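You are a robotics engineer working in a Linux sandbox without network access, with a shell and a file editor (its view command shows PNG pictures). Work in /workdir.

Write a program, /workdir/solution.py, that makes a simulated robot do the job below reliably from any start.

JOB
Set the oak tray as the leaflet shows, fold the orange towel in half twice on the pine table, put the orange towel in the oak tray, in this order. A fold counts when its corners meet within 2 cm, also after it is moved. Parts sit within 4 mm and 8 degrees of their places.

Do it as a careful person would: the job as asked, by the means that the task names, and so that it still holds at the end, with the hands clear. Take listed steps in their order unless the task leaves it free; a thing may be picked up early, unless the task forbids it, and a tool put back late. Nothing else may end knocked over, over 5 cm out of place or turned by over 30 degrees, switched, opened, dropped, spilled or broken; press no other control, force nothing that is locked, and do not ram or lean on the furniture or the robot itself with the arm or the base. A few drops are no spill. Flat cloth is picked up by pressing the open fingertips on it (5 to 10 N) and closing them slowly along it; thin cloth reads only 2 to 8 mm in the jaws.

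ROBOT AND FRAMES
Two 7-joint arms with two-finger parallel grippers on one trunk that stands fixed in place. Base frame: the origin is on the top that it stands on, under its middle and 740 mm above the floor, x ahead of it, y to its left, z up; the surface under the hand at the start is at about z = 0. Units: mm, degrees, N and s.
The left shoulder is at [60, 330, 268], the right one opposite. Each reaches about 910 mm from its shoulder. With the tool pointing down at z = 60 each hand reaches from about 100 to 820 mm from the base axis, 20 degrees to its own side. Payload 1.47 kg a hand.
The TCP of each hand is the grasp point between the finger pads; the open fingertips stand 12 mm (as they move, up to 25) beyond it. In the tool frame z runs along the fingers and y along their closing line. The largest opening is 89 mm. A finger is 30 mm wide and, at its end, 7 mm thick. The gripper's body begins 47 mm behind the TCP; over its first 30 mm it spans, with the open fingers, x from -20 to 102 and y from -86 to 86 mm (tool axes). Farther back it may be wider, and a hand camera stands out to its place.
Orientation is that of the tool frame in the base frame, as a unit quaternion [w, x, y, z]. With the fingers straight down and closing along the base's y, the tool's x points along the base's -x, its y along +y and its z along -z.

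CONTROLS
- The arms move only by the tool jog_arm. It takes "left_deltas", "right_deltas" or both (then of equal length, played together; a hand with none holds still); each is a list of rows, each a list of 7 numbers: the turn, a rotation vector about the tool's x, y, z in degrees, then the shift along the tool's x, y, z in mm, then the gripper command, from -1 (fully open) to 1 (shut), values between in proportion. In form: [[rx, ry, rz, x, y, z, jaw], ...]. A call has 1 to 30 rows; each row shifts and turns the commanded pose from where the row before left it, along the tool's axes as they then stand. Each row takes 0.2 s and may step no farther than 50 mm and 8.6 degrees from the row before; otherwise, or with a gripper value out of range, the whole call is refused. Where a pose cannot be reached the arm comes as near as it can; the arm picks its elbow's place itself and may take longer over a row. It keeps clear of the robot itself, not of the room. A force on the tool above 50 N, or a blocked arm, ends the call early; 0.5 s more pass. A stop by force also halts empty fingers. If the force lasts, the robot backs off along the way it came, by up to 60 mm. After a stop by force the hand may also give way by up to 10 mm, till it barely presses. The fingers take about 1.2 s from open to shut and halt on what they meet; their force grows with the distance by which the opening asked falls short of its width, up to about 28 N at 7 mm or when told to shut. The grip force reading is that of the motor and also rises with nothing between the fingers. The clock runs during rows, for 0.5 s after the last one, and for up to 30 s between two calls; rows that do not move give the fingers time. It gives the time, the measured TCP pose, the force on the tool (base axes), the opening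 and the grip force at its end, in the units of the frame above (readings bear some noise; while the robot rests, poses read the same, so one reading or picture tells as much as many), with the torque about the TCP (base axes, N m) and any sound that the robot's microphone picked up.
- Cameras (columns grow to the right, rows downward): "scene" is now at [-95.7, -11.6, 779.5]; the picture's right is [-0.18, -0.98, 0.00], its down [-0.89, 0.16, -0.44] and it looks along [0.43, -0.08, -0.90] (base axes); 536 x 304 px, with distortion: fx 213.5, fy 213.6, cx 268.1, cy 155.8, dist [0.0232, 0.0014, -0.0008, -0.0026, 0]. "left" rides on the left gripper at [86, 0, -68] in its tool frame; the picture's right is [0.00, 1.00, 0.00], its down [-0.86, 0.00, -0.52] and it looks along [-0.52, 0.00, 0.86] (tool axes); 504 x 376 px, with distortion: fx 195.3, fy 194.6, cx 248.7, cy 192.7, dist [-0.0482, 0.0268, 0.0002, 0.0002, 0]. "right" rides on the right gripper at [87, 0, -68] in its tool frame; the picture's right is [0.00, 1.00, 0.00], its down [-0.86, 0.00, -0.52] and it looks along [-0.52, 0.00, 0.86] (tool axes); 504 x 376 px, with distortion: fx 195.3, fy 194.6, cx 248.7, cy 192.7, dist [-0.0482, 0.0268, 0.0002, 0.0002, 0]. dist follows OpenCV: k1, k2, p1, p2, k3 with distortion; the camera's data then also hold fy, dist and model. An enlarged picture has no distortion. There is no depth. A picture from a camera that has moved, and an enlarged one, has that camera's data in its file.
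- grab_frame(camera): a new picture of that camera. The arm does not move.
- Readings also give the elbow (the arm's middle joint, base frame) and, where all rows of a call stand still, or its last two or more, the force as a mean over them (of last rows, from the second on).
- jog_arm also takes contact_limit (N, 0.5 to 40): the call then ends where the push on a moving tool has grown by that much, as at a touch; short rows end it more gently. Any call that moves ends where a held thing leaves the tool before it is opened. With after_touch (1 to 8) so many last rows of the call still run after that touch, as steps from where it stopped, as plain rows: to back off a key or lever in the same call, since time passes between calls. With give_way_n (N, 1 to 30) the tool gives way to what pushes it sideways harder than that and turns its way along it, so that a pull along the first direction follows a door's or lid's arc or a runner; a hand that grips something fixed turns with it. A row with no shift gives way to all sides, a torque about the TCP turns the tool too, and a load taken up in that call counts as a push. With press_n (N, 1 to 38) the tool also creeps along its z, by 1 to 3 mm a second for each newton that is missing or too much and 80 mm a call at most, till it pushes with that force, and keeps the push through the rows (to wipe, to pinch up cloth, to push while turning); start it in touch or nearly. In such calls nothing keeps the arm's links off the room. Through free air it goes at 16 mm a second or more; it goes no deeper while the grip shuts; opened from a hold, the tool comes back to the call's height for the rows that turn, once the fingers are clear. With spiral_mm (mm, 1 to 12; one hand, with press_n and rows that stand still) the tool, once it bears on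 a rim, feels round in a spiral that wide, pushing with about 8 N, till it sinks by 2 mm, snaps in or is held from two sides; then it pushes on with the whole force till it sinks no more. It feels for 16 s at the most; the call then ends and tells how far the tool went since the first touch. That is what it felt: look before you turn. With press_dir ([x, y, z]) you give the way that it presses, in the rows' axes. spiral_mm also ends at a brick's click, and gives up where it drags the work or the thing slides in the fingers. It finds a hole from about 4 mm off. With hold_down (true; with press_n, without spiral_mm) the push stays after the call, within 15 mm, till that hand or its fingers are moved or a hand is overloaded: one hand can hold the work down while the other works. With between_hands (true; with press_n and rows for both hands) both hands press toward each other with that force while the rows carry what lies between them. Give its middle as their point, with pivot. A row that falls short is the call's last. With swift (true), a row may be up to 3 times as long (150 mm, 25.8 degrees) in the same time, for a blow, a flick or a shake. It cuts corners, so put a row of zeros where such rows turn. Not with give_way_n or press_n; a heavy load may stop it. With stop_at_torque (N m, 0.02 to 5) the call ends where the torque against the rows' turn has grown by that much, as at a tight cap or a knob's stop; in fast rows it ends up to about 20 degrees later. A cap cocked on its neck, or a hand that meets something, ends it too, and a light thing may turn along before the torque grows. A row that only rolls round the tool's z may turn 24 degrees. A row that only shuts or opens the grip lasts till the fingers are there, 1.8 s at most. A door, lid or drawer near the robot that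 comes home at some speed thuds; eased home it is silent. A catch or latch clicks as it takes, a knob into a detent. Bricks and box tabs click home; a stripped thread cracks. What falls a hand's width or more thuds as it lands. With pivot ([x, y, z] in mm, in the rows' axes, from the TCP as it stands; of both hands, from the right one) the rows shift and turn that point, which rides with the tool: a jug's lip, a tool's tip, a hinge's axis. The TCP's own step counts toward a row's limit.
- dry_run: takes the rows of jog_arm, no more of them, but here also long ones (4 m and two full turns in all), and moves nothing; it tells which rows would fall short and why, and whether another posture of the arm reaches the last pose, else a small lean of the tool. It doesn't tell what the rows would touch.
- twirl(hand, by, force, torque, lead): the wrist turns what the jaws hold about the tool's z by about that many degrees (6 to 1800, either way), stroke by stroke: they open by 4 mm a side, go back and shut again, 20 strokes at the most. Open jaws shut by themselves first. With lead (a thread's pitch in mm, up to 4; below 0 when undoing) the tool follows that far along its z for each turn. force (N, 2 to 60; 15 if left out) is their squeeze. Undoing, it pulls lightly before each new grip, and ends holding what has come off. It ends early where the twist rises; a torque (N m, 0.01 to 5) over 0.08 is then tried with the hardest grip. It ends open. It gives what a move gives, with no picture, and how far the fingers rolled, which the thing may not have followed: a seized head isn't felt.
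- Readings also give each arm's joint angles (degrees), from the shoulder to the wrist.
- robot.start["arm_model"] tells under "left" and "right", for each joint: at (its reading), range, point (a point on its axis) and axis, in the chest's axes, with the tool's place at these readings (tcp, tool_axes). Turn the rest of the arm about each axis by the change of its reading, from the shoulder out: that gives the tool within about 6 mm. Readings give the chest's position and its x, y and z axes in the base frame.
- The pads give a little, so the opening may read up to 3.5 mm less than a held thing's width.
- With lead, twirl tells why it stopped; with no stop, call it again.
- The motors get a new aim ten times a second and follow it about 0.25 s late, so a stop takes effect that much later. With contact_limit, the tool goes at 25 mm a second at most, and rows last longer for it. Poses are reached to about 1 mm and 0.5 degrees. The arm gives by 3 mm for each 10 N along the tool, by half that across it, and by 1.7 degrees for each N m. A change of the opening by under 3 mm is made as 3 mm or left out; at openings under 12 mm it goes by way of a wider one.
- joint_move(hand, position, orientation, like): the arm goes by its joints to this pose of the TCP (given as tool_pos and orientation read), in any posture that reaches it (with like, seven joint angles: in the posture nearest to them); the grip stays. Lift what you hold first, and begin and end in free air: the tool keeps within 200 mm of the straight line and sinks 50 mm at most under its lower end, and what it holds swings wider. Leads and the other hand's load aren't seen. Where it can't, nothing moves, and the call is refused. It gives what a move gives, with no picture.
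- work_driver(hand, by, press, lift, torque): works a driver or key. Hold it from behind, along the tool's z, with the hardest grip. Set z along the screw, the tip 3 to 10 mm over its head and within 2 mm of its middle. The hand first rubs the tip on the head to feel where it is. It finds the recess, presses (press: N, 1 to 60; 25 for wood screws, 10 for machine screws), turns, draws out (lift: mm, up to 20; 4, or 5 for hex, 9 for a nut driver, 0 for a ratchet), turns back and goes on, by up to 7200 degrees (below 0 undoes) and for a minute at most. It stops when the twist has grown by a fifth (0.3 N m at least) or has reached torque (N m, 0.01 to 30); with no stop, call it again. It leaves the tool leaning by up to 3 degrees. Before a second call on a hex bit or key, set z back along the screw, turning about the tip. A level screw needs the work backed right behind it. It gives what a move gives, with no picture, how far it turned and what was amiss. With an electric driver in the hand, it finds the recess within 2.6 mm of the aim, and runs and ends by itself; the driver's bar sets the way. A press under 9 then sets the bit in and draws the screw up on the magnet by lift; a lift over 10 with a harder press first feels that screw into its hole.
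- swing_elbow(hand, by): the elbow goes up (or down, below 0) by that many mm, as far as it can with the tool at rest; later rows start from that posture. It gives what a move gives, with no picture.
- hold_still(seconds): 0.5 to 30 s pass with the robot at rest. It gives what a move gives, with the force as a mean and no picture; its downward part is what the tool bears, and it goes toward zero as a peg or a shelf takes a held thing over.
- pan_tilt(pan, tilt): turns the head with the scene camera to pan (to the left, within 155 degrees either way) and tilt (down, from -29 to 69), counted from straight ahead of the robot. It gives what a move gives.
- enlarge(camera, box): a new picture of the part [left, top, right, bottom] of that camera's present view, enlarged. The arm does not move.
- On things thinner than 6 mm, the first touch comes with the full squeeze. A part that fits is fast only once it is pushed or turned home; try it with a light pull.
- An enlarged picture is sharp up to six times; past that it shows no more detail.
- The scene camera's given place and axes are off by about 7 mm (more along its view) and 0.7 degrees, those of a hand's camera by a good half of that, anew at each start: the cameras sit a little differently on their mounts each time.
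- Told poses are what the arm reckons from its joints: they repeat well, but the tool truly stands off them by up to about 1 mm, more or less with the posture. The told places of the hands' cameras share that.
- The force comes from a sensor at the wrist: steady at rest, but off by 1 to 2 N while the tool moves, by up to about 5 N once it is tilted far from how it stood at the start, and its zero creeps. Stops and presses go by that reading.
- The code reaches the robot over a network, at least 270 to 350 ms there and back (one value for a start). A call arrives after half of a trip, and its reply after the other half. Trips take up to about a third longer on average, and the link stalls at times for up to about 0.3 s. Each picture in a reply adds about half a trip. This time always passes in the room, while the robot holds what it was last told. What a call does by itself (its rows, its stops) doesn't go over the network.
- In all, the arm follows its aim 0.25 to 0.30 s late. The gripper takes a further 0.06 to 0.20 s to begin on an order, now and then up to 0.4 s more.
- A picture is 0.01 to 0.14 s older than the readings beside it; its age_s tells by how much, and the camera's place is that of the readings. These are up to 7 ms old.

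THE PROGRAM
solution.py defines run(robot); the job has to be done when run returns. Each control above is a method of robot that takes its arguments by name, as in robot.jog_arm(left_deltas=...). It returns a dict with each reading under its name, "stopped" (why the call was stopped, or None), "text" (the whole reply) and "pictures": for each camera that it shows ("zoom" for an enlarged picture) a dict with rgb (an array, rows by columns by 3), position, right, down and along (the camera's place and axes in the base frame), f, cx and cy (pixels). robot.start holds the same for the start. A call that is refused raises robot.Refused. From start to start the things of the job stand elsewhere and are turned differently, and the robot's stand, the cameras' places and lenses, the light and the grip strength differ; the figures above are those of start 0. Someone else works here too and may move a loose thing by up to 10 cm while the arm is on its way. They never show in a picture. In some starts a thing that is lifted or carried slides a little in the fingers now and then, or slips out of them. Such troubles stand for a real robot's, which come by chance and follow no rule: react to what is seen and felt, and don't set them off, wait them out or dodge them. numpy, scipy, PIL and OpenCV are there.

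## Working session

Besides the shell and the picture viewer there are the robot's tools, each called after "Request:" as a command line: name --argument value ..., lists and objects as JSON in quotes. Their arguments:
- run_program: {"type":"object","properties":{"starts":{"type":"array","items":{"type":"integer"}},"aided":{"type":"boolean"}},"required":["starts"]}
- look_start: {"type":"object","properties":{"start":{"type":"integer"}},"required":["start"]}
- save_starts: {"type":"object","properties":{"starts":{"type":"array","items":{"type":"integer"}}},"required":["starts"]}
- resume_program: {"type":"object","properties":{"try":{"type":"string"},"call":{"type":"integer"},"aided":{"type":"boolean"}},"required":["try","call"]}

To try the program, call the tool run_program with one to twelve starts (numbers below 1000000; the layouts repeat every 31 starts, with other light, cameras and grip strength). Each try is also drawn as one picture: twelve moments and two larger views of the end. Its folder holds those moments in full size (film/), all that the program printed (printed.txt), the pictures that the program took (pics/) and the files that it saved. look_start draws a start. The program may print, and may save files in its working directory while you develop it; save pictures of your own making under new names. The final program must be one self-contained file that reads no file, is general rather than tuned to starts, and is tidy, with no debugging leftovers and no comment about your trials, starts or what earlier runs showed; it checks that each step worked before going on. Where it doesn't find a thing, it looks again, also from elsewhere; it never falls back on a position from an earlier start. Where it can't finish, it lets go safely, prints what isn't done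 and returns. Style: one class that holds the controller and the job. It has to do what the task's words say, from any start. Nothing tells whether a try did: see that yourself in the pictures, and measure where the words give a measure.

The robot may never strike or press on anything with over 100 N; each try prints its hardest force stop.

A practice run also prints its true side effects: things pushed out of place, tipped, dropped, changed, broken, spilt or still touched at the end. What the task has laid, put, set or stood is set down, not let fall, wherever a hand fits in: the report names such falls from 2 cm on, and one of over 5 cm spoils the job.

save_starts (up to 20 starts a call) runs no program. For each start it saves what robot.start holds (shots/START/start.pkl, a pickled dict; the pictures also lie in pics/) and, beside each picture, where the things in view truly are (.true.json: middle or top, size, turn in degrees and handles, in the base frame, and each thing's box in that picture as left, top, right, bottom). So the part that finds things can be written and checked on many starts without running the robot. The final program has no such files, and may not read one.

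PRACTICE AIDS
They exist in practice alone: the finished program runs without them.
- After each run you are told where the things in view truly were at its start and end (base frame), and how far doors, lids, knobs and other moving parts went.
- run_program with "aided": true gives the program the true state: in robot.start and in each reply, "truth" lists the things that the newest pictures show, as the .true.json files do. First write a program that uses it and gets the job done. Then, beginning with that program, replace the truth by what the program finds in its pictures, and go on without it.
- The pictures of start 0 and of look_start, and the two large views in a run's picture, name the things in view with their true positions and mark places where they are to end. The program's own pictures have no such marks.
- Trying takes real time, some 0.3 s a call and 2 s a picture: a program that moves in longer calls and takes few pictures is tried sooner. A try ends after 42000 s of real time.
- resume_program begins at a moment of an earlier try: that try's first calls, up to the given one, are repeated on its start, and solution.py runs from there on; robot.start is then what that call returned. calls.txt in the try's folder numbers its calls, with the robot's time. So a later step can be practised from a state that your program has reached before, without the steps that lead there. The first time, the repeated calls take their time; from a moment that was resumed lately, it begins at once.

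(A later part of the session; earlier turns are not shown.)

```bash
cd /workdir; cat src/6_towel.py
```

```text
    # ------------------------------------------------------------ handling the towel

    def lane(self):
        """The y from which the table is free for the towel, to the left of the tray."""
        return placed(self.where["tray"], SHAPES["tray"].points)[:, 1].max() + 62

    def look_down(self, hand, middle, z):
        """Two views of a spot, from opposite sides."""
        out = bearing(middle - SHOULDER[hand]) / 2
        headings = sorted((out - 80, out + 80), key=lambda heading: abs(heading - self.here(hand)[3]))
        path = [(at(middle, z) + 0.1 * z * toward(heading), attitude(heading)) for heading in headings]
        self.rise(hand, 150)
        self.opening[hand] = FULL_OPEN
        self.ready(hand, path)
        views = [self.look(hand)]
        self.move(hand, path[1])
        return views + [self.look(hand)]

    def see_towel(self, aside, height, z=300):
        """The outline of the towel, seen from above its middle; that is expected so far aside in the lane."""
        self.park("right")
        lane = self.lane()
        for middle in ((565, lane + aside, 0), (520, lane + 80, 0), (520, lane + 380, 0)):
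            with contextlib.suppress(Setback):
                for _ in range(2):
                    over = np.clip(middle, [430, lane + 60, 0], [620, 450, 0])
                    outline = Outline(self.look_down("left", over, z), height, self.bare_table())
                    self.cloth, middle = outline.inside, outline.middle
                    if norm(middle - over) < 110:
                        break
                return outline
        raise Setback("the towel is not to be found")

    def pinch(self, spots, width, least, then, gathered=0, shut=0):
        """Presses the open fingertips on the cloth at each hand's point and heading, gathers it and lifts a little."""
        poses = {}
        for hand, (point, heading) in spots.items():
            self.rise(hand, 100)
            self.opening[hand] = width
            leaning = [spot(point, attitude(heading, lean, heading), 0) for lean in (0, 12, -12, 24, -24)]
            paths = [[raised(pose, 90), pose, raised(pose, 90), *then[hand]] for pose in leaning]
            path = max(paths, key=lambda path: min(self.plan(hand, path)[0], 6))
            self.ready(hand, path)
            poses[hand] = path[1]
        touching = {hand: [raised(pose, spots[hand][0][2] + 1)] for hand, pose in poses.items()}
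        self.follow(touching, step=30)
        jaws = np.r_[[self.jaw(hand)] * 5, np.linspace(self.jaw(hand), 1 - 2 * gathered / FULL_OPEN, 7)]
        self.call("jog_arm", **{hand + "_deltas": [[0] * 6 + [jaw] for jaw in jaws.tolist()] for hand in spots}, press_n=6)
        if gathered:
            self.opening.update(dict.fromkeys(spots, gathered))
            self.follow(touching)
        self.grip(spots, shut)
        self.follow({hand: [raised(pose, 25)] for hand, pose in poses.items()}, step=15)
        if min(map(self.width, spots)) < least:
            raise Setback("the jaws did not get the towel")

    def sweep(self, hand, y, heading, stops):
        """A path of the fingertips by x, height and lean; the right hand, which reaches across, leans more."""
        share, lean_to = (1, 33) if hand == "right" else (0.75, 0)
        return [spot([x, y], attitude(heading * SIDE[hand], share * lean, lean_to), z) for x, z, lean in stops]

    def over_edge(self, hand, y, heading, drop, end):
        """The way out over the table's far edge with a hanging cloth, down, and back, which draws it out flat."""
        stops = (-90, drop + 50, 45), (34, drop + 30, 54), (36, 50, 54), (-50, 22, 45)
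        return self.sweep(hand, y, heading, [(self.edge + x, z, lean) for x, z, lean in stops] + [(end, 10, 22)])

    def leave(self, hands, width):
        """Lets go of a cloth that was drawn toward the robot, and backs away from it."""
        self.grip(hands, width)
        paths = {}
        for hand in hands:
            position, axes = self.pose(hand)
            paths[hand] = [(position + [-12, -6 * SIDE[hand] * (len(hands) - 1), 18], axes), (position + [20, 0, 130], axes)]
        self.follow(paths)

    def see_tail(self, near):
        """The lowest corner of the hanging towel, if the right hand sees it from the side."""
        views = []
        for aside in (70, -35):
            position = at(near + aside * SIDEWAYS[:, 1] - 150 * SIDEWAYS[:, 2], max(near[2], 150))
            self.move("right", (position, SIDEWAYS))
            views.append(self.look("right"))
        tail, miss = lowest_corner(views)
        return tail if miss < 20 and norm((tail - near)[:2]) < 130 and 70 < tail[2] < 240 else None

    def diagonal(self, span):
        """The way to lay the towel down by its diagonal: slantwise, so that the other corners trail behind."""
        stops = ((420, 228, 33), (450, 188, 33), (620, 112, 38), (700, 25, 42))
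        return {hand: self.sweep(hand, -30 + 0.9 * apart, 70, [(430, 320, 33)]) + self.sweep(hand, self.lane() + apart, 70, stops)
                for hand, apart in (("left", span), ("right", 0))}

    def best_tip(self, outline):
        """The corner to lift by: a sharp one that lies free and has not been missed before."""
        away = toward(-60 if outline.area > 0.75 * np.prod(TOWEL) else 30)

        def drawback(tip):
            cramped = min(SHAPES[name].distance(self.where[name], at(tip[0], 4)) for name in ("tray", "board")) < 25
            misses = sum(norm(tip[0] - point) < 30 for point in self.missed)
            return abs(tip[2] - 70) + 0.5 * tip[0] @ away + 150 * (cramped + misses + (tip[0][0] > self.edge - 15))

        return min(outline.tips() or [(outline.middle, 0, 0)], key=drawback)

    def take_diagonal(self, outline):
        """Lifts the towel by a corner and catches the opposite one, which hangs lowest. Gives their distance."""
        y, heading = self.lane(), -105
        top = np.array([535, max(y + 60, 40), 610])
        tail = at(top - [15, 50, 0], 150)
        point, inward, _ = self.best_tip(outline)
        self.missed.append(point)
        self.pinch({"left": (at(point + (1 + 3 * len(self.missed)) * toward(inward), 4), inward)}, 46, 1,
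                   {"left": [(top, attitude(heading, 35, -20)), *self.diagonal(450)["left"]]})
        self.missed.clear()
        self.move("left", raised(self.pose("left"), 190), (top, attitude(heading, 35, -20)), step=40)
        self.opening["right"] = FULL_OPEN
        self.ready("right", [(at(tail - 150 * SIDEWAYS[:, 2], 190), SIDEWAYS), (tail, SIDEWAYS), self.diagonal(0)["right"][0]])
        for _ in range(9):
            near, tail = tail, self.see_tail(tail)
            if tail is None:
                top, tail = top - 80 * UP, near
                if top[2] < 420:
                    break
                self.move("left", (top, attitude(heading, 35, -20)))
                continue
            held = placed(self.pose("left"), 20 * UP)
            side = wrap(bearing(tail - held) + 75)
            turn = np.clip(heading + np.clip(side, -25, 25) - side, -185, 10) - heading
            if abs(turn) > 25 and norm((tail - held)[:2]) > 30:
                heading += turn
                self.move("left", (top, attitude(heading, 35, -20)))
                self.call("hold_still", seconds=1)
                tail = at(held, 0) + rot(UP * turn) @ (tail - at(held, 0))
            elif norm(tail - near) < 45:
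                catch = tail + 6 * UP - 14 * SIDEWAYS[:, 2]
                self.move("right", (catch - 70 * SIDEWAYS[:, 2], SIDEWAYS), (catch, SIDEWAYS), step=25)
                self.grip(["right"], 0)
                if self.width("right") > 1:
                    return norm(held - tail)
                self.grip(["right"], FULL_OPEN)
                self.move("right", (catch - 100 * SIDEWAYS[:, 2], SIDEWAYS))
        raise Setback("the jaws did not get the hanging corner")

    def lay_diagonal(self, span):
        """Lays the towel down, folded along its diagonal. The right hand keeps its corner."""
        paths = self.diagonal(span)
        self.follow({hand: path[:1] for hand, path in paths.items()}, step=35)
        self.ready("right", paths["right"] + self.over_edge("right", self.lane(), 45, 280, 450), sway=50)
        self.ready("left", paths["left"], sway=50)
        self.follow({hand: path[1:] for hand, path in paths.items()}, step=25)
        self.move("left", raised(self.pose("left"), -15))
        self.grip(["left"], 50)
        position, axes = self.pose("left")
        self.move("left", (position + [0, 25, 30], axes), (position + [-20, 25, 110], axes))

    def take_long_edge(self, span):
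        """The left hand takes the corner that shares a long edge with the right's, and both draw the towel out."""
        expected = np.array([500, self.lane() + 0.67 * span, 0])
        outline = Outline(self.look_down("left", expected + 30 * AHEAD, 230), 4, self.bare_table())
        tips = [tip for tip in outline.tips() if norm(tip[0] - expected) < 100 and tip[2] < 112]
        if not tips:
            raise Setback("the towel's next corner does not show")
        point, inward, _ = min(tips, key=lambda tip: norm(tip[0] - expected))
        self.draw_flat({"left": (point, inward)})

    def draw_flat(self, corners):
        """Takes up the corners, pulls the long edge between the hands taut and draws the towel out flat."""
        y = self.lane()
        right, left = self.over_edge("right", y, 45, 280, 445), lambda far: self.over_edge("left", far, 45, 280, 445)
        self.pinch({hand: (at(point + 4 * toward(inward), 4), inward) for hand, (point, inward) in corners.items()}, 46, 1,
                   {"left": left(y + 390), "right": right})
        self.follow({"left": [raised(self.pose("left"), 70), left(y + 330)[0]],
                     "right": [raised(self.pose("right"), 75), right[0]]}, step=35)
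        self.ready("right", right, sway=60)
        self.move("left", left(y + 425)[0], contact_limit=3.5)
        far = placed(self.pose("left"), 25 * UP)[1] - 8
        if not -60 < far - y - TOWEL[0] < 15:
            raise Setback("the hands do not hold the ends of a long edge")
        self.follow({"left": left(far), "right": right}, step=25)
        self.leave(SIDE, 45)

    def spread(self):
        """Gets the towel to lie open and flat, and gives its outline."""
        drawn_again = False
        for _ in range(12):
            outline = self.see_towel(195, 4)
            tips = [outline.corner(90, *signs) for signs in ((-1, 1), (1, 1), (1, -1), (-1, -1))]
            sides = [norm(tips[i][0] - tips[i - 3][0]) - TOWEL[i % 2] for i in range(4)]
            square = [62 < tip[2] < 116 for tip in tips]
            if outline.area > 0.92 * np.prod(TOWEL) and all(square) and -28 < min(sides[0] + 12, *sides[1:]) <= max(sides) < 15:
                return outline
            try:
                drawn_again = not drawn_again and outline.area > 0.75 * np.prod(TOWEL) and all(square[:2]) and -45 < sides[0] < 5
                if drawn_again:
                    self.draw_flat({"right": tips[0][:2], "left": tips[1][:2]})
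                    continue
                span = self.take_diagonal(outline)
                self.lay_diagonal(span)
                if span > 400:
                    self.take_long_edge(span)
            except Setback as setback:
                print(f"Trying again: {setback}")
            self.put_towel_down()
        raise Setback("the towel does not lie flat")

    def fold_lengthwise(self, outline):
        """Lifts the flat towel by the middles of its short edges, so that it folds, and draws it onto the table."""
        middles = {hand: (outline.corner(90, -side, 1)[0] + outline.corner(90, -side, -1)[0]) / 2 for hand, side in SIDE.items()}
        along = bearing(middles["left"] - middles["right"])
        ends = {hand: outline.points[norm(outline.points - middles[hand]).argmin()] + 15 * side * toward(along) + 4 * UP
                for hand, side in SIDE.items()}
        span = norm(ends["left"] - ends["right"])
        paths = {hand: self.over_edge(hand, self.lane() + 15 + (hand == "left") * (span + 4), 90, 140, 480) for hand in SIDE}
        self.pinch({hand: (ends[hand], along + 180 * (hand == "left")) for hand in SIDE}, 60, 1.5, paths)
        self.follow({hand: [raised(self.pose(hand), 70), *path] for hand, path in paths.items()}, step=25)
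        self.leave(SIDE, 40)
        return self.see_towel(195, 8)

    def fold_across(self, outline):
        """Lifts the strip by the middle of its open side, so that it folds again, and draws it onto the table."""
        frame, (_, breadth) = outline.frame(90)
        across = frame[0], frame[1] @ rot(UP * -90)
        middle, open_side = outline.section(across, 0.1 * breadth, 0.8 * breadth).mean(), -outline.section(frame, -30, 30)[0]
        y = self.lane() + np.interp(self.lane(), [20, 75], [42, 16])
        stops = (-80, 40, 280, 32), (35, 25, 255, 40), (38, 15, 50, 40), (-50, 5, 20, 32), (-195, 0, 10, 22)
        path = [spot([self.edge + x, y + aside], attitude(-90, lean), z) for x, aside, z, lean in stops]
        self.pinch({"left": (placed(across, [open_side - self.V[0], middle, 10]), bearing(across[1][:, 0]))}, self.V[1], 6, {"left": path},
                   *self.V[2:])
        self.move("left", raised(self.pose("left"), 170), *path, step=25)
        self.grip(["left"], 40)
        position, axes = self.pose("left")
        self.move("left", (position - 50 * axes[:, 2] - 8 * AHEAD, axes), (at(position, 170), axes), step=25)
        return Outline(self.look_down("left", np.array([self.edge - 120, y + 5, 0]), 200), 12, self.bare_table())

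    def corner_way(self, corner):
        """The right hand's way to the corners that overhang the table: one finger goes under them and lifts them."""
        axes = rot(LEFT * -np.interp(corner[1], [-40, 30], [8, 17])) @ attitude(0, 42, 90)
        origin = np.array([self.edge + 20, corner[1], 0]) - 25 * axes[:, 2]
        gap = SHAPES["tray"].distance(self.where["tray"], placed((origin + 40 * LEFT, axes), hand_cloud(84))).min()
        stops = (-70, -30, 138), (0, 0, 63), (0, 25, -6), (0, 50, -6), (0, 42, 23), (-8, 42, 23)
        return [(origin + max(0, 2 - gap) * AHEAD + stop, axes) for stop in stops]

    def lift_way(self, corner):
        """The way up from there, till the folded towel hangs from its corners."""
        stops = (0, 42, 75, 0.3), (-85, 45, 185, 0.75), (-165, 45, 305, 1)
        return [spot([self.edge + x, corner[1] + y], carrying(0, 40, share), z) for x, y, z, share in stops]

    def bay_ways(self):
        """The ways to lay the hanging towel along the tray's bay, toward either end of it, that keep clear of the parts."""
        tray = self.where["tray"]
        stops = (235, 305, 1), (235, 235, 1), (165, 185, 0.85), (70, 108, 0.5), (20, 51, 0.2), (0, 23, 0)
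        for along in bearing(tray[1][:, 1]) + np.array([180, 0]):
            end = placed(tray, BAY_MIDDLE) + rot(UP * along) @ [84, -22, 0]
            for lean in (40, 32, 24, 16):
                way = [spot(end - back * toward(along - 18), carrying(along, lean, share), z) for back, z, share in stops]
                if self.clearance(np.concatenate([placed(pose, hand_cloud(30)) for pose in way[-2:]])) > 4:
                    break
            yield way

    def push_to_edge(self, outline):
        """Pushes the folded towel till its corners overhang the table's far edge, and gives their place."""
        frame, (length, _) = outline.frame(0)
        corner, fold, axes = outline.corner(0, 1, -1)[0], placed(frame, [-length - 6, -8, 0]), attitude(8)
        path = [spot(fold + shift * AHEAD, axes, z) for shift, z in ((-20, 90), (-20, -3), (80, -3))]
        self.opening.update(left=70, right=84)
        self.ready("left", path)
        self.move("left", path[1], step=25)
        self.ready("right", self.corner_way(corner) + self.lift_way(corner), least=-10)
        for _ in range(9):
            fold = fold + max(0.6 * (self.edge + 25 - corner[0]), 4) * AHEAD
            self.move("left", spot(fold, axes, -3), step=8)
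            tips = Outline([self.look("right")], 14, self.bare_table()).tips()
            corner = min([tip[0] for tip in tips], key=lambda tip: norm(tip - corner - 20 * AHEAD), default=corner)
            if corner[0] > self.edge + 22 or fold[0] + 2 * length > self.edge + 75:
                break
        self.move("left", spot(fold - 15 * AHEAD, axes, 0))
        self.park("left")
        return corner

    def lay_in_tray(self, corner):
        """Takes the folded towel by all four corners, so that they stay together, and lays it in the tray."""
        way = self.corner_way(corner)
        self.move("right", way[1])
        self.move("right", *way[2:4], contact_limit=6)
        shift = (way[4][0] - self.pose("right")[0]) / 5 @ way[4][1]
        self.call("jog_arm", right_deltas=[[0, 0, 0, *shift.tolist(), jaw] for jaw in np.linspace(-0.9, 0.1, 5).tolist()])
        self.opening["right"] = 40
        self.move("right", way[5], step=6)
        self.grip(["right"], 0)
        if not 8 < self.width("right") < 19:
            raise Setback("the jaws did not get all four layers")
        self.move("right", *self.lift_way(corner), step=25)
        self.cloth = np.zeros((0, 3))
        way = max(self.bay_ways(), key=lambda way: min(self.plan("right", way, 60)[0], 0))
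        self.ready("right", way, sway=60, least=-10)
        self.move("right", *way[1:], step=20)
        self.grip(["right"], 30)
        position, axes = self.pose("right")
        self.move("right", *[(position + rot(UP * split(axes)[0]) @ shift, axes) for shift in ([18, -24, 20], [25, -40, 150])],
                  step=15)

    def see_bay(self):
        """The outline of what lies of the towel in and on the tray."""
        self.park("left")
        views = self.look_down("right", placed(self.where["tray"], BAY_MIDDLE), 200)
        return Outline(views, 22, SHAPES["tray"].distance(self.where["tray"], Outline.SPOTS + 4 * UP) < 40, 0.72)

    def out_of_tray(self):
        """Brings the towel back from the tray to the table."""
        middle = placed(self.where["tray"], BAY_MIDDLE)
        heading = wrap(bearing(self.where["tray"][1][:, 0]) - 45, 180) + 45
        path = [spot(middle, attitude(heading), 290), self.sweep("right", self.lane() + 60, 80, [(560, 290, 25)])[0]]
        self.pinch({"right": (at(middle, 25), heading)}, 70, 1, {"right": path})
        self.move("right", *path, step=25)
        self.put_towel_down()

    def put_towel_down(self):
        """Lays down what the hands hold of the towel, so that a held corner stands out, and lets go."""
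        hands, y = [hand for hand in SIDE if self.opening[hand] < 20], self.lane()
        holding = {hand: self.pose(hand) for hand in hands if self.width(hand) > 1}
        stops = {"left": ((y + 220, 130), (y + 350, 12)), "right": ((y + 60, 130), (y + 30, 12))}
        if any(position[2] > 70 or position[0] > self.edge - 70 for position, _ in holding.values()):
            for hand in set(SIDE) - set(holding):
                self.grip([hand], FULL_OPEN)
                self.park(hand)
            height = max(250, *(position[2] for position, _ in holding.values()))
            paths = {hand: [self.sweep(hand, at_y, 80, [(580, z, 25)])[0] for at_y, z in ((stops[hand][0][0], height), *stops[hand])]
                     for hand in holding}
            for hand, path in paths.items():
                self.ready(hand, [self.pose(hand), *path], sway=60, least=-12)
            self.follow(paths, step=30)
        if hands:
            with contextlib.suppress(Setback):
                self.leave(hands, 50)
```

```bash
cd /workdir; cat src/0_geometry.py src/2_cloth.py src/3_arm.py
```

```text
"""Sets the oak tray as the leaflet shows, folds the orange towel twice and lays it in the tray.

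Lengths are mm, angles degrees. A pose is a pair (position, axes) in the base frame.
"""
import contextlib
import itertools

import cv2
import numpy as np
from scipy.ndimage import gaussian_filter1d, minimum_filter1d
from scipy.optimize import least_squares
from scipy.signal import correlate
from scipy.spatial import KDTree
from scipy.spatial.transform import Rotation

SHOULDER = {"left": np.array([60.0, 330.0, 268.0]), "right": np.array([60.0, -330.0, 268.0])}
SIDE = {"left": -1, "right": 1}
FULL_OPEN = 88.8
TOWEL = 395, 275
AHEAD, LEFT, UP = np.eye(3)


class Setback(Exception):
    """A step did not work; it may be tried again."""


# ---------------------------------------------------------------- geometry

def other(hand):
    return "left" if hand == "right" else "right"


def rot(vector):
    return Rotation.from_rotvec(vector, degrees=True).as_matrix()


def rotvec(matrix):
    return Rotation.from_matrix(matrix).as_rotvec(degrees=True)


def norm(v):
    return np.linalg.norm(v, axis=-1)


def unit(v):
    return np.asarray(v, float) / np.maximum(norm(v), 1e-9)[..., None]


def bearing(v):
    return float(np.degrees(np.arctan2(v[1], v[0])))


def toward(angle):
    return np.array([np.cos(np.radians(angle)), np.sin(np.radians(angle)), 0.0])


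def angle_between(a, b):
    return np.degrees(np.arccos(np.clip((unit(a) * unit(b)).sum(-1), -1, 1)))


def swing(a, b):
    """The shortest rotation vector that takes direction a to b."""
    return unit(np.cross(a, b)) * angle_between(a, b)


def wrap(angle, period=360):
    return (angle + period / 2) % period - period / 2


def at(p, z):
    return np.array([p[0], p[1], z], float)


def placed(pose, points):
    return pose[0] + np.asarray(points, float) @ pose[1].T


def within(pose, points):
    return (np.asarray(points, float) - pose[0]) @ pose[1]


def compose(outer, inner):
    return placed(outer, inner[0]), outer[1] @ inner[1]


def inverse(pose):
    return -pose[0] @ pose[1], pose[1].T


def raised(pose, by):
    return pose[0] + by * UP, pose[1]


def attitude(heading, lean=0.0, lean_to=0.0):
    """Tool axes with the camera side at `heading` and the fingers leaning from straight down toward `lean_to`."""
    return rot(np.cross(toward(lean_to), UP) * lean) @ rot(UP * heading) @ np.diag([1.0, -1.0, -1.0])


def carrying(along, lean, share):
    """Tool axes that hold a cloth by its side, from lying (share 0) along a bearing to hanging (share 1)."""
    return attitude(along + 70 * share, lean + (65 - lean) * share, along + 90 - 20 * share)


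def split(axes):
    """The heading of tool axes and their lean as a rotation vector."""
    lean = swing(-UP, axes[:, 2])
    return bearing(rot(-lean) @ axes[:, 0]), lean


def tip_length(width):
    """How far the fingertips stand beyond the TCP at this opening."""
    return float(np.interp(width, [0, 20, 30, 40, 50, 70, FULL_OPEN], [24.5, 25.1, 24.8, 24.1, 22.7, 18.6, 12.1]))


def spot(point, axes, z):
    """The pose that puts the shut fingertips over `point`, their lowest edge at height z."""
    return at(point, z + 10 * abs(axes[2, 0]) + 4 * abs(axes[2, 1])) - 25 * axes[:, 2], axes


def ring(z, x, y=None, corner=None):
    """A circle of radius x, or a rounded rectangle with half sides x and y, at height z."""
    y, corner = (x, x) if y is None else (y, corner)
    angles = np.radians(np.arange(5, 360, 10))
    c, s = np.cos(angles), np.sin(angles)
    return np.c_[np.sign(c) * (x - corner) + corner * c, np.sign(s) * (y - corner) + corner * s, np.full(36, z)]


def along_loop(loop, count):
    """Evenly spaced points round a closed polygon, and its direction at each."""
    sides = np.roll(loop, -1, 0) - loop
    ends = np.cumsum(norm(sides))
    marks = (np.arange(count) + 0.5) * ends[-1] / count
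    i = np.searchsorted(ends, marks)
    return loop[i] + sides[i] - unit(sides[i]) * (ends[i] - marks)[:, None], unit(sides[i])


def hand_pieces(width):
    """Convex pieces of the fingers and the gripper's body, in tool axes."""
    tip, half = tip_length(width), width / 2
    pad = [(x, half + y, tip - back) for back, wide, thick in ((0, 10, 7), (30, 15, 14))
           for x in (-wide, wide) for y in (0, thick)]
    link = pad[4:] + [(x, y, -47) for x in (-17, 17) for y in (0.7 * half, 0.5 * half + 64)]
    body = list(itertools.product((-20, 40), (-60, 60), (-47, -77)))
    return [np.array(piece) * [1, side, 1] for piece in (pad, link) for side in (1, -1)] + [np.array(body, float)]


def hand_cloud(width):
    """Points spread through the fingers, the gripper's body, the camera and the wrist, in tool axes."""
    rest = [((40, 102), (-22, 22), (-47, -95)), ((-42, 42), (-42, 42), (-105, -200))]
    pieces = hand_pieces(width) + [np.array(list(itertools.product(*spans))) for spans in rest]
    return np.concatenate([np.linspace(a, b, 4) for piece in pieces for a, b in itertools.combinations(piece, 2)])


SIDEWAYS = attitude(80, 75, 80)


def cloth_patch(redness, share):
    """The largest patch that is redder than wood, cut off at a share of its own redness: its mask and its border."""
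    level, mask, border = 0.52, np.zeros(redness.shape, bool), np.zeros((1, 2), np.int32)
    for _ in range(2):
        loops = cv2.findContours(cv2.morphologyEx(np.uint8(redness > level), cv2.MORPH_OPEN, np.ones((3, 3))),
                                 cv2.RETR_EXTERNAL, cv2.CHAIN_APPROX_NONE)[0]
        if loops:
            border = max(loops, key=cv2.contourArea)[:, 0]
            mask = cv2.fillPoly(np.zeros(redness.shape, np.uint8), [border], 1) > 0
            level = share * np.median(redness[mask])
    return mask, border


class Outline:
    """The border of the towel on a level, where all views that show a spot agree on its colour."""
    SPOTS = np.stack(np.meshgrid(np.arange(250, 800, 1.5), np.arange(-560, 660, 1.5), 0.0, indexing="ij"), -1)[:, :, 0]

    def __init__(self, views, height, allowed, share=0.54):
        pixels = [view.project(self.SPOTS + height * UP) for view in views]
        seen = np.array([sample(view.clear, px) for view, px in zip(views, pixels)]) > 0
        redness = np.where(seen, [sample(view.redness(), px) for view, px in zip(views, pixels)], 9).min(0)
        mask, border = cloth_patch(redness * (seen.any(0) & allowed), share)
        self.inside, self.area = self.SPOTS[::3, ::3][mask[::3, ::3]], 1.5 ** 2 * mask.sum()
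        if self.area < 4000:
            raise Setback("the towel is not to be seen")
        loop = gaussian_filter1d(self.SPOTS[border[:, 1], border[:, 0]], 1.2, axis=0, mode="wrap")
        self.points = along_loop(loop, int(norm(np.roll(loop, 1, 0) - loop).sum() / 2) + 1)[0]
        self.middle = (self.points.min(0) + self.points.max(0)) / 2

    def tips(self):
        """The corners, sharpest first: each one's point, the direction into the cloth, and its angle."""
        back, ahead = (unit(np.roll(self.points, shift, 0) - self.points) for shift in (14, -14))
        angles = np.where(np.cross(ahead, back)[:, 2] > 0, angle_between(ahead, back), 180)
        sharp = np.flatnonzero((angles < 135) & (angles == minimum_filter1d(angles, 25, mode="wrap")))
        return [(self.points[i], bearing(ahead[i] + back[i]), angles[i]) for i in sharp[np.argsort(angles[sharp])]]

    def frame(self, along):
        """The pose and half sizes of the rectangle round the cloth, its x axis the long side nearest to `along`."""
        middle, sides, angle = cv2.minAreaRect(np.float32(self.points[:, :2]))
        angle = along + wrap(angle + 90 * (sides[1] > sides[0]) - along, 180)
        return (at(middle, 0), rot(UP * angle)), np.array([max(sides), min(sides)]) / 2

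    def corner(self, along, *signs):
        """The tip nearest to that corner of the frame whose x and y have these signs."""
        pose, half = self.frame(along)
        corner = placed(pose, at(half * signs, 0))
        return min(self.tips(), key=lambda tip: norm(tip[0] - corner), default=(corner, 0, 180))

    def section(self, pose, low, high):
        """Where the two sides of the cloth cross the y axis of a pose, on average over a stretch of its x axis."""
        x, y, _ = within(pose, self.points).T
        sides = [y[(x > low) & (x < high) & (y * side > 0)] for side in (-1, 1)]
        return np.array([np.median(side) if len(side) else 0 for side in sides])


def far_edge(views):
    """The x at which all views show the table's top to end."""
    spots = np.stack(np.meshgrid(np.arange(600, 900), np.arange(-450, 400, 10), 0.0, indexing="ij"), -1)[:, :, 0]
    steps, seen = 0, 20
    for view in views:
        near, far = (view.project(spots + side * AHEAD) for side in (-2.5, 2.5))
        step, clear = norm(sample(view.lab, near) - sample(view.lab, far)), sample(view.clear, near) & sample(view.clear, far)
        steps, seen = steps + (clear * step / (step + 15)).sum(1), seen + clear.sum(1)
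    return spots[(steps / seen).argmax(), 0, 0] + 2


def lowest_corner(views):
    """The lowest point of a hanging cloth, where the lines of sight to it meet, and by how much they miss."""
    eyes, crossers = [], []
    for view in views:
        rays = view.sight(cloth_patch(view.redness() * view.clear, 0.56)[1]) @ view.pose[1].T
        slopes = rays[:, 2] / np.maximum(rays @ unit(at(view.pose[1][:, 2], 0)), 0.05)
        ray = unit(rays[slopes < slopes.min() + 0.008].mean(0))
        eyes.append(view.pose[0])
        crossers.append(np.eye(3) - np.outer(ray, ray))
    point = np.linalg.lstsq(np.concatenate(crossers), np.concatenate([c @ e for c, e in zip(crossers, eyes)]))[0]
    return point, max(norm(c @ (point - e)) for c, e in zip(crossers, eyes))


# ---------------------------------------------------------------- arm kinematics

class Arm:
    """One arm's kinematics, worked out for many postures (rows of joint angles) at once."""

    def __init__(self, hand, model):
        self.hand = hand
        self.zero, self.range, self.points, self.axes, self.tcp = (
            np.array(model[key], float) for key in ("at", "range", "point", "axis", "tcp"))
        self.range[[3, 5], 0] = 25, 3  # a straighter elbow or wrist is too near its singularity
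        self.range[1, 1] = 36  # beyond it the elbow can no longer be swung outward
        self.tool_axes = np.array(model["tool_axes"]).T
        self.leaflet = np.array([[0.0, 0.0, -1e4]])

    def forward(self, postures):
        turn, shift, points, axes = np.eye(3)[None].repeat(len(postures), 0), SHOULDER[self.hand] * UP, [], []
        for point, axis, change in zip(self.points, self.axes, (postures - self.zero).T):
            points.append(turn @ point + shift)
            axes.append(turn @ axis)
            turn = turn @ rot(change[:, None] * axis)
            shift = points[-1] - turn @ point
        return turn @ self.tcp + shift, turn @ self.tool_axes, np.stack(points, 1), np.stack(axes, 1)

    def reach(self, postures, pose, rounds):
        """The least joint changes toward a pose, as the robot's own controller makes them, and what is left."""
        postures = postures.copy()
        for _ in range(rounds):
            tcp, tool, points, axes = self.forward(postures)
            miss = np.c_[pose[0] - tcp, rotvec(pose[1] @ tool.transpose(0, 2, 1))]
            rates = np.concatenate([np.radians(np.cross(axes, tcp[:, None] - points)), axes], 2)
            step = (rates @ np.linalg.solve(rates.transpose(0, 2, 1) @ rates + 1e-3 * np.eye(6), miss[..., None]))[..., 0]
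            postures += step / np.maximum(1, abs(step).max(1, keepdims=True) / 25)
        return postures, abs(miss).max(1)

    def postures(self, pose):
        out = bearing(pose[0] - SHOULDER[self.hand])
        roll = SIDE[self.hand] * wrap(out - split(pose[1])[0])
        seeds = np.array([[first, second, 0.8 * wrap(SIDE[self.hand] * out - first), 100, fifth, 50, roll - fifth]
                          for first in range(10, 171, 10) for second in (-85, -35, 40) for fifth in (-80, 0, 80)], float)
        found, miss = self.reach(seeds, pose, 16)
        found = wrap(found[miss < 0.5])
        found = found[(found[:, 0] > 0) & (self.margin(found) > 0)]
        return found[np.unique(np.round(found / 4), axis=0, return_index=True)[1]]

    def room(self, postures):
        """The least margin to the leaflet or the table."""
        tcp, tool, points, axes = self.forward(postures)
        along, inward = SIDE[self.hand] * axes[:, 2], SIDE[self.hand] * axes[:, 1]
        sheet = (self.leaflet - points[0, 0]).T
        a, b, c = along @ sheet, inward @ sheet, np.cross(along, inward) @ sheet
        upper_arm = np.sqrt((a - a.clip(0, 290)) ** 2 + (b - b.clip(0, 85)) ** 2 + c ** 2).min(1) - 62
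        links = np.stack([points[:, 3], points[:, [3, 5]].mean(1), points[:, 5], points[:, 6] - 97 * tool[:, :, 2]], 1)
        forearm = norm(links[:, :, None] - self.leaflet).min((1, 2)) - 75
        wrist = norm((tcp - 130 * tool[:, :, 2])[:, None] - self.leaflet).min(1) - 50
        return np.min([upper_arm, forearm, wrist, links[..., 2].min(1) - 140], 0)

    def margin(self, postures):
        """The least margin to a joint's stop."""
        return np.minimum(postures - self.range[:, 0], self.range[:, 1] - postures).min(1)

    def rehearse(self, postures, poses):
        """The least room, and the least margin to a joint's stop, on the way through the poses from each posture."""
        margins = []
        for pose in poses:
            postures, miss = self.reach(postures, pose, 3)
            margins.append([self.room(postures), np.where(miss > 3, -miss - 20, self.margin(postures))])
        return np.min(margins, 0)


def coordinates(hand, pose, roll=0.0):
    """A pose as position, heading and lean, the heading unwound to where the wrist can roll."""
    heading, lean = split(pose[1])
    middle = bearing(pose[0] - SHOULDER[hand]) - SIDE[hand] * roll
    return np.r_[pose[0], middle + wrap(heading - middle), lean]


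def tracks(starts, paths, step, turn):
    """Each hand's path cut into small steps, the hands passing their waypoints together."""
    rows = {hand: [starts[hand]] for hand in paths}
    for goals in zip(*paths.values()):
        ends = {hand: coordinates(hand, goal) for hand, goal in zip(paths, goals)}
        gaps = [ends[hand] - rows[hand][-1] for hand in paths]
        count = int(max(max(norm(gap[:3]) / step, (abs(gap[3]) + norm(gap[4:])) / turn) for gap in gaps)) + 1
        for hand in paths:
            rows[hand] += list(np.linspace(rows[hand][-1], ends[hand], count + 1)[1:])
    return {hand: [(row[:3], rot(row[4:]) @ attitude(row[3])) for row in rows[hand]] for hand in paths}
```

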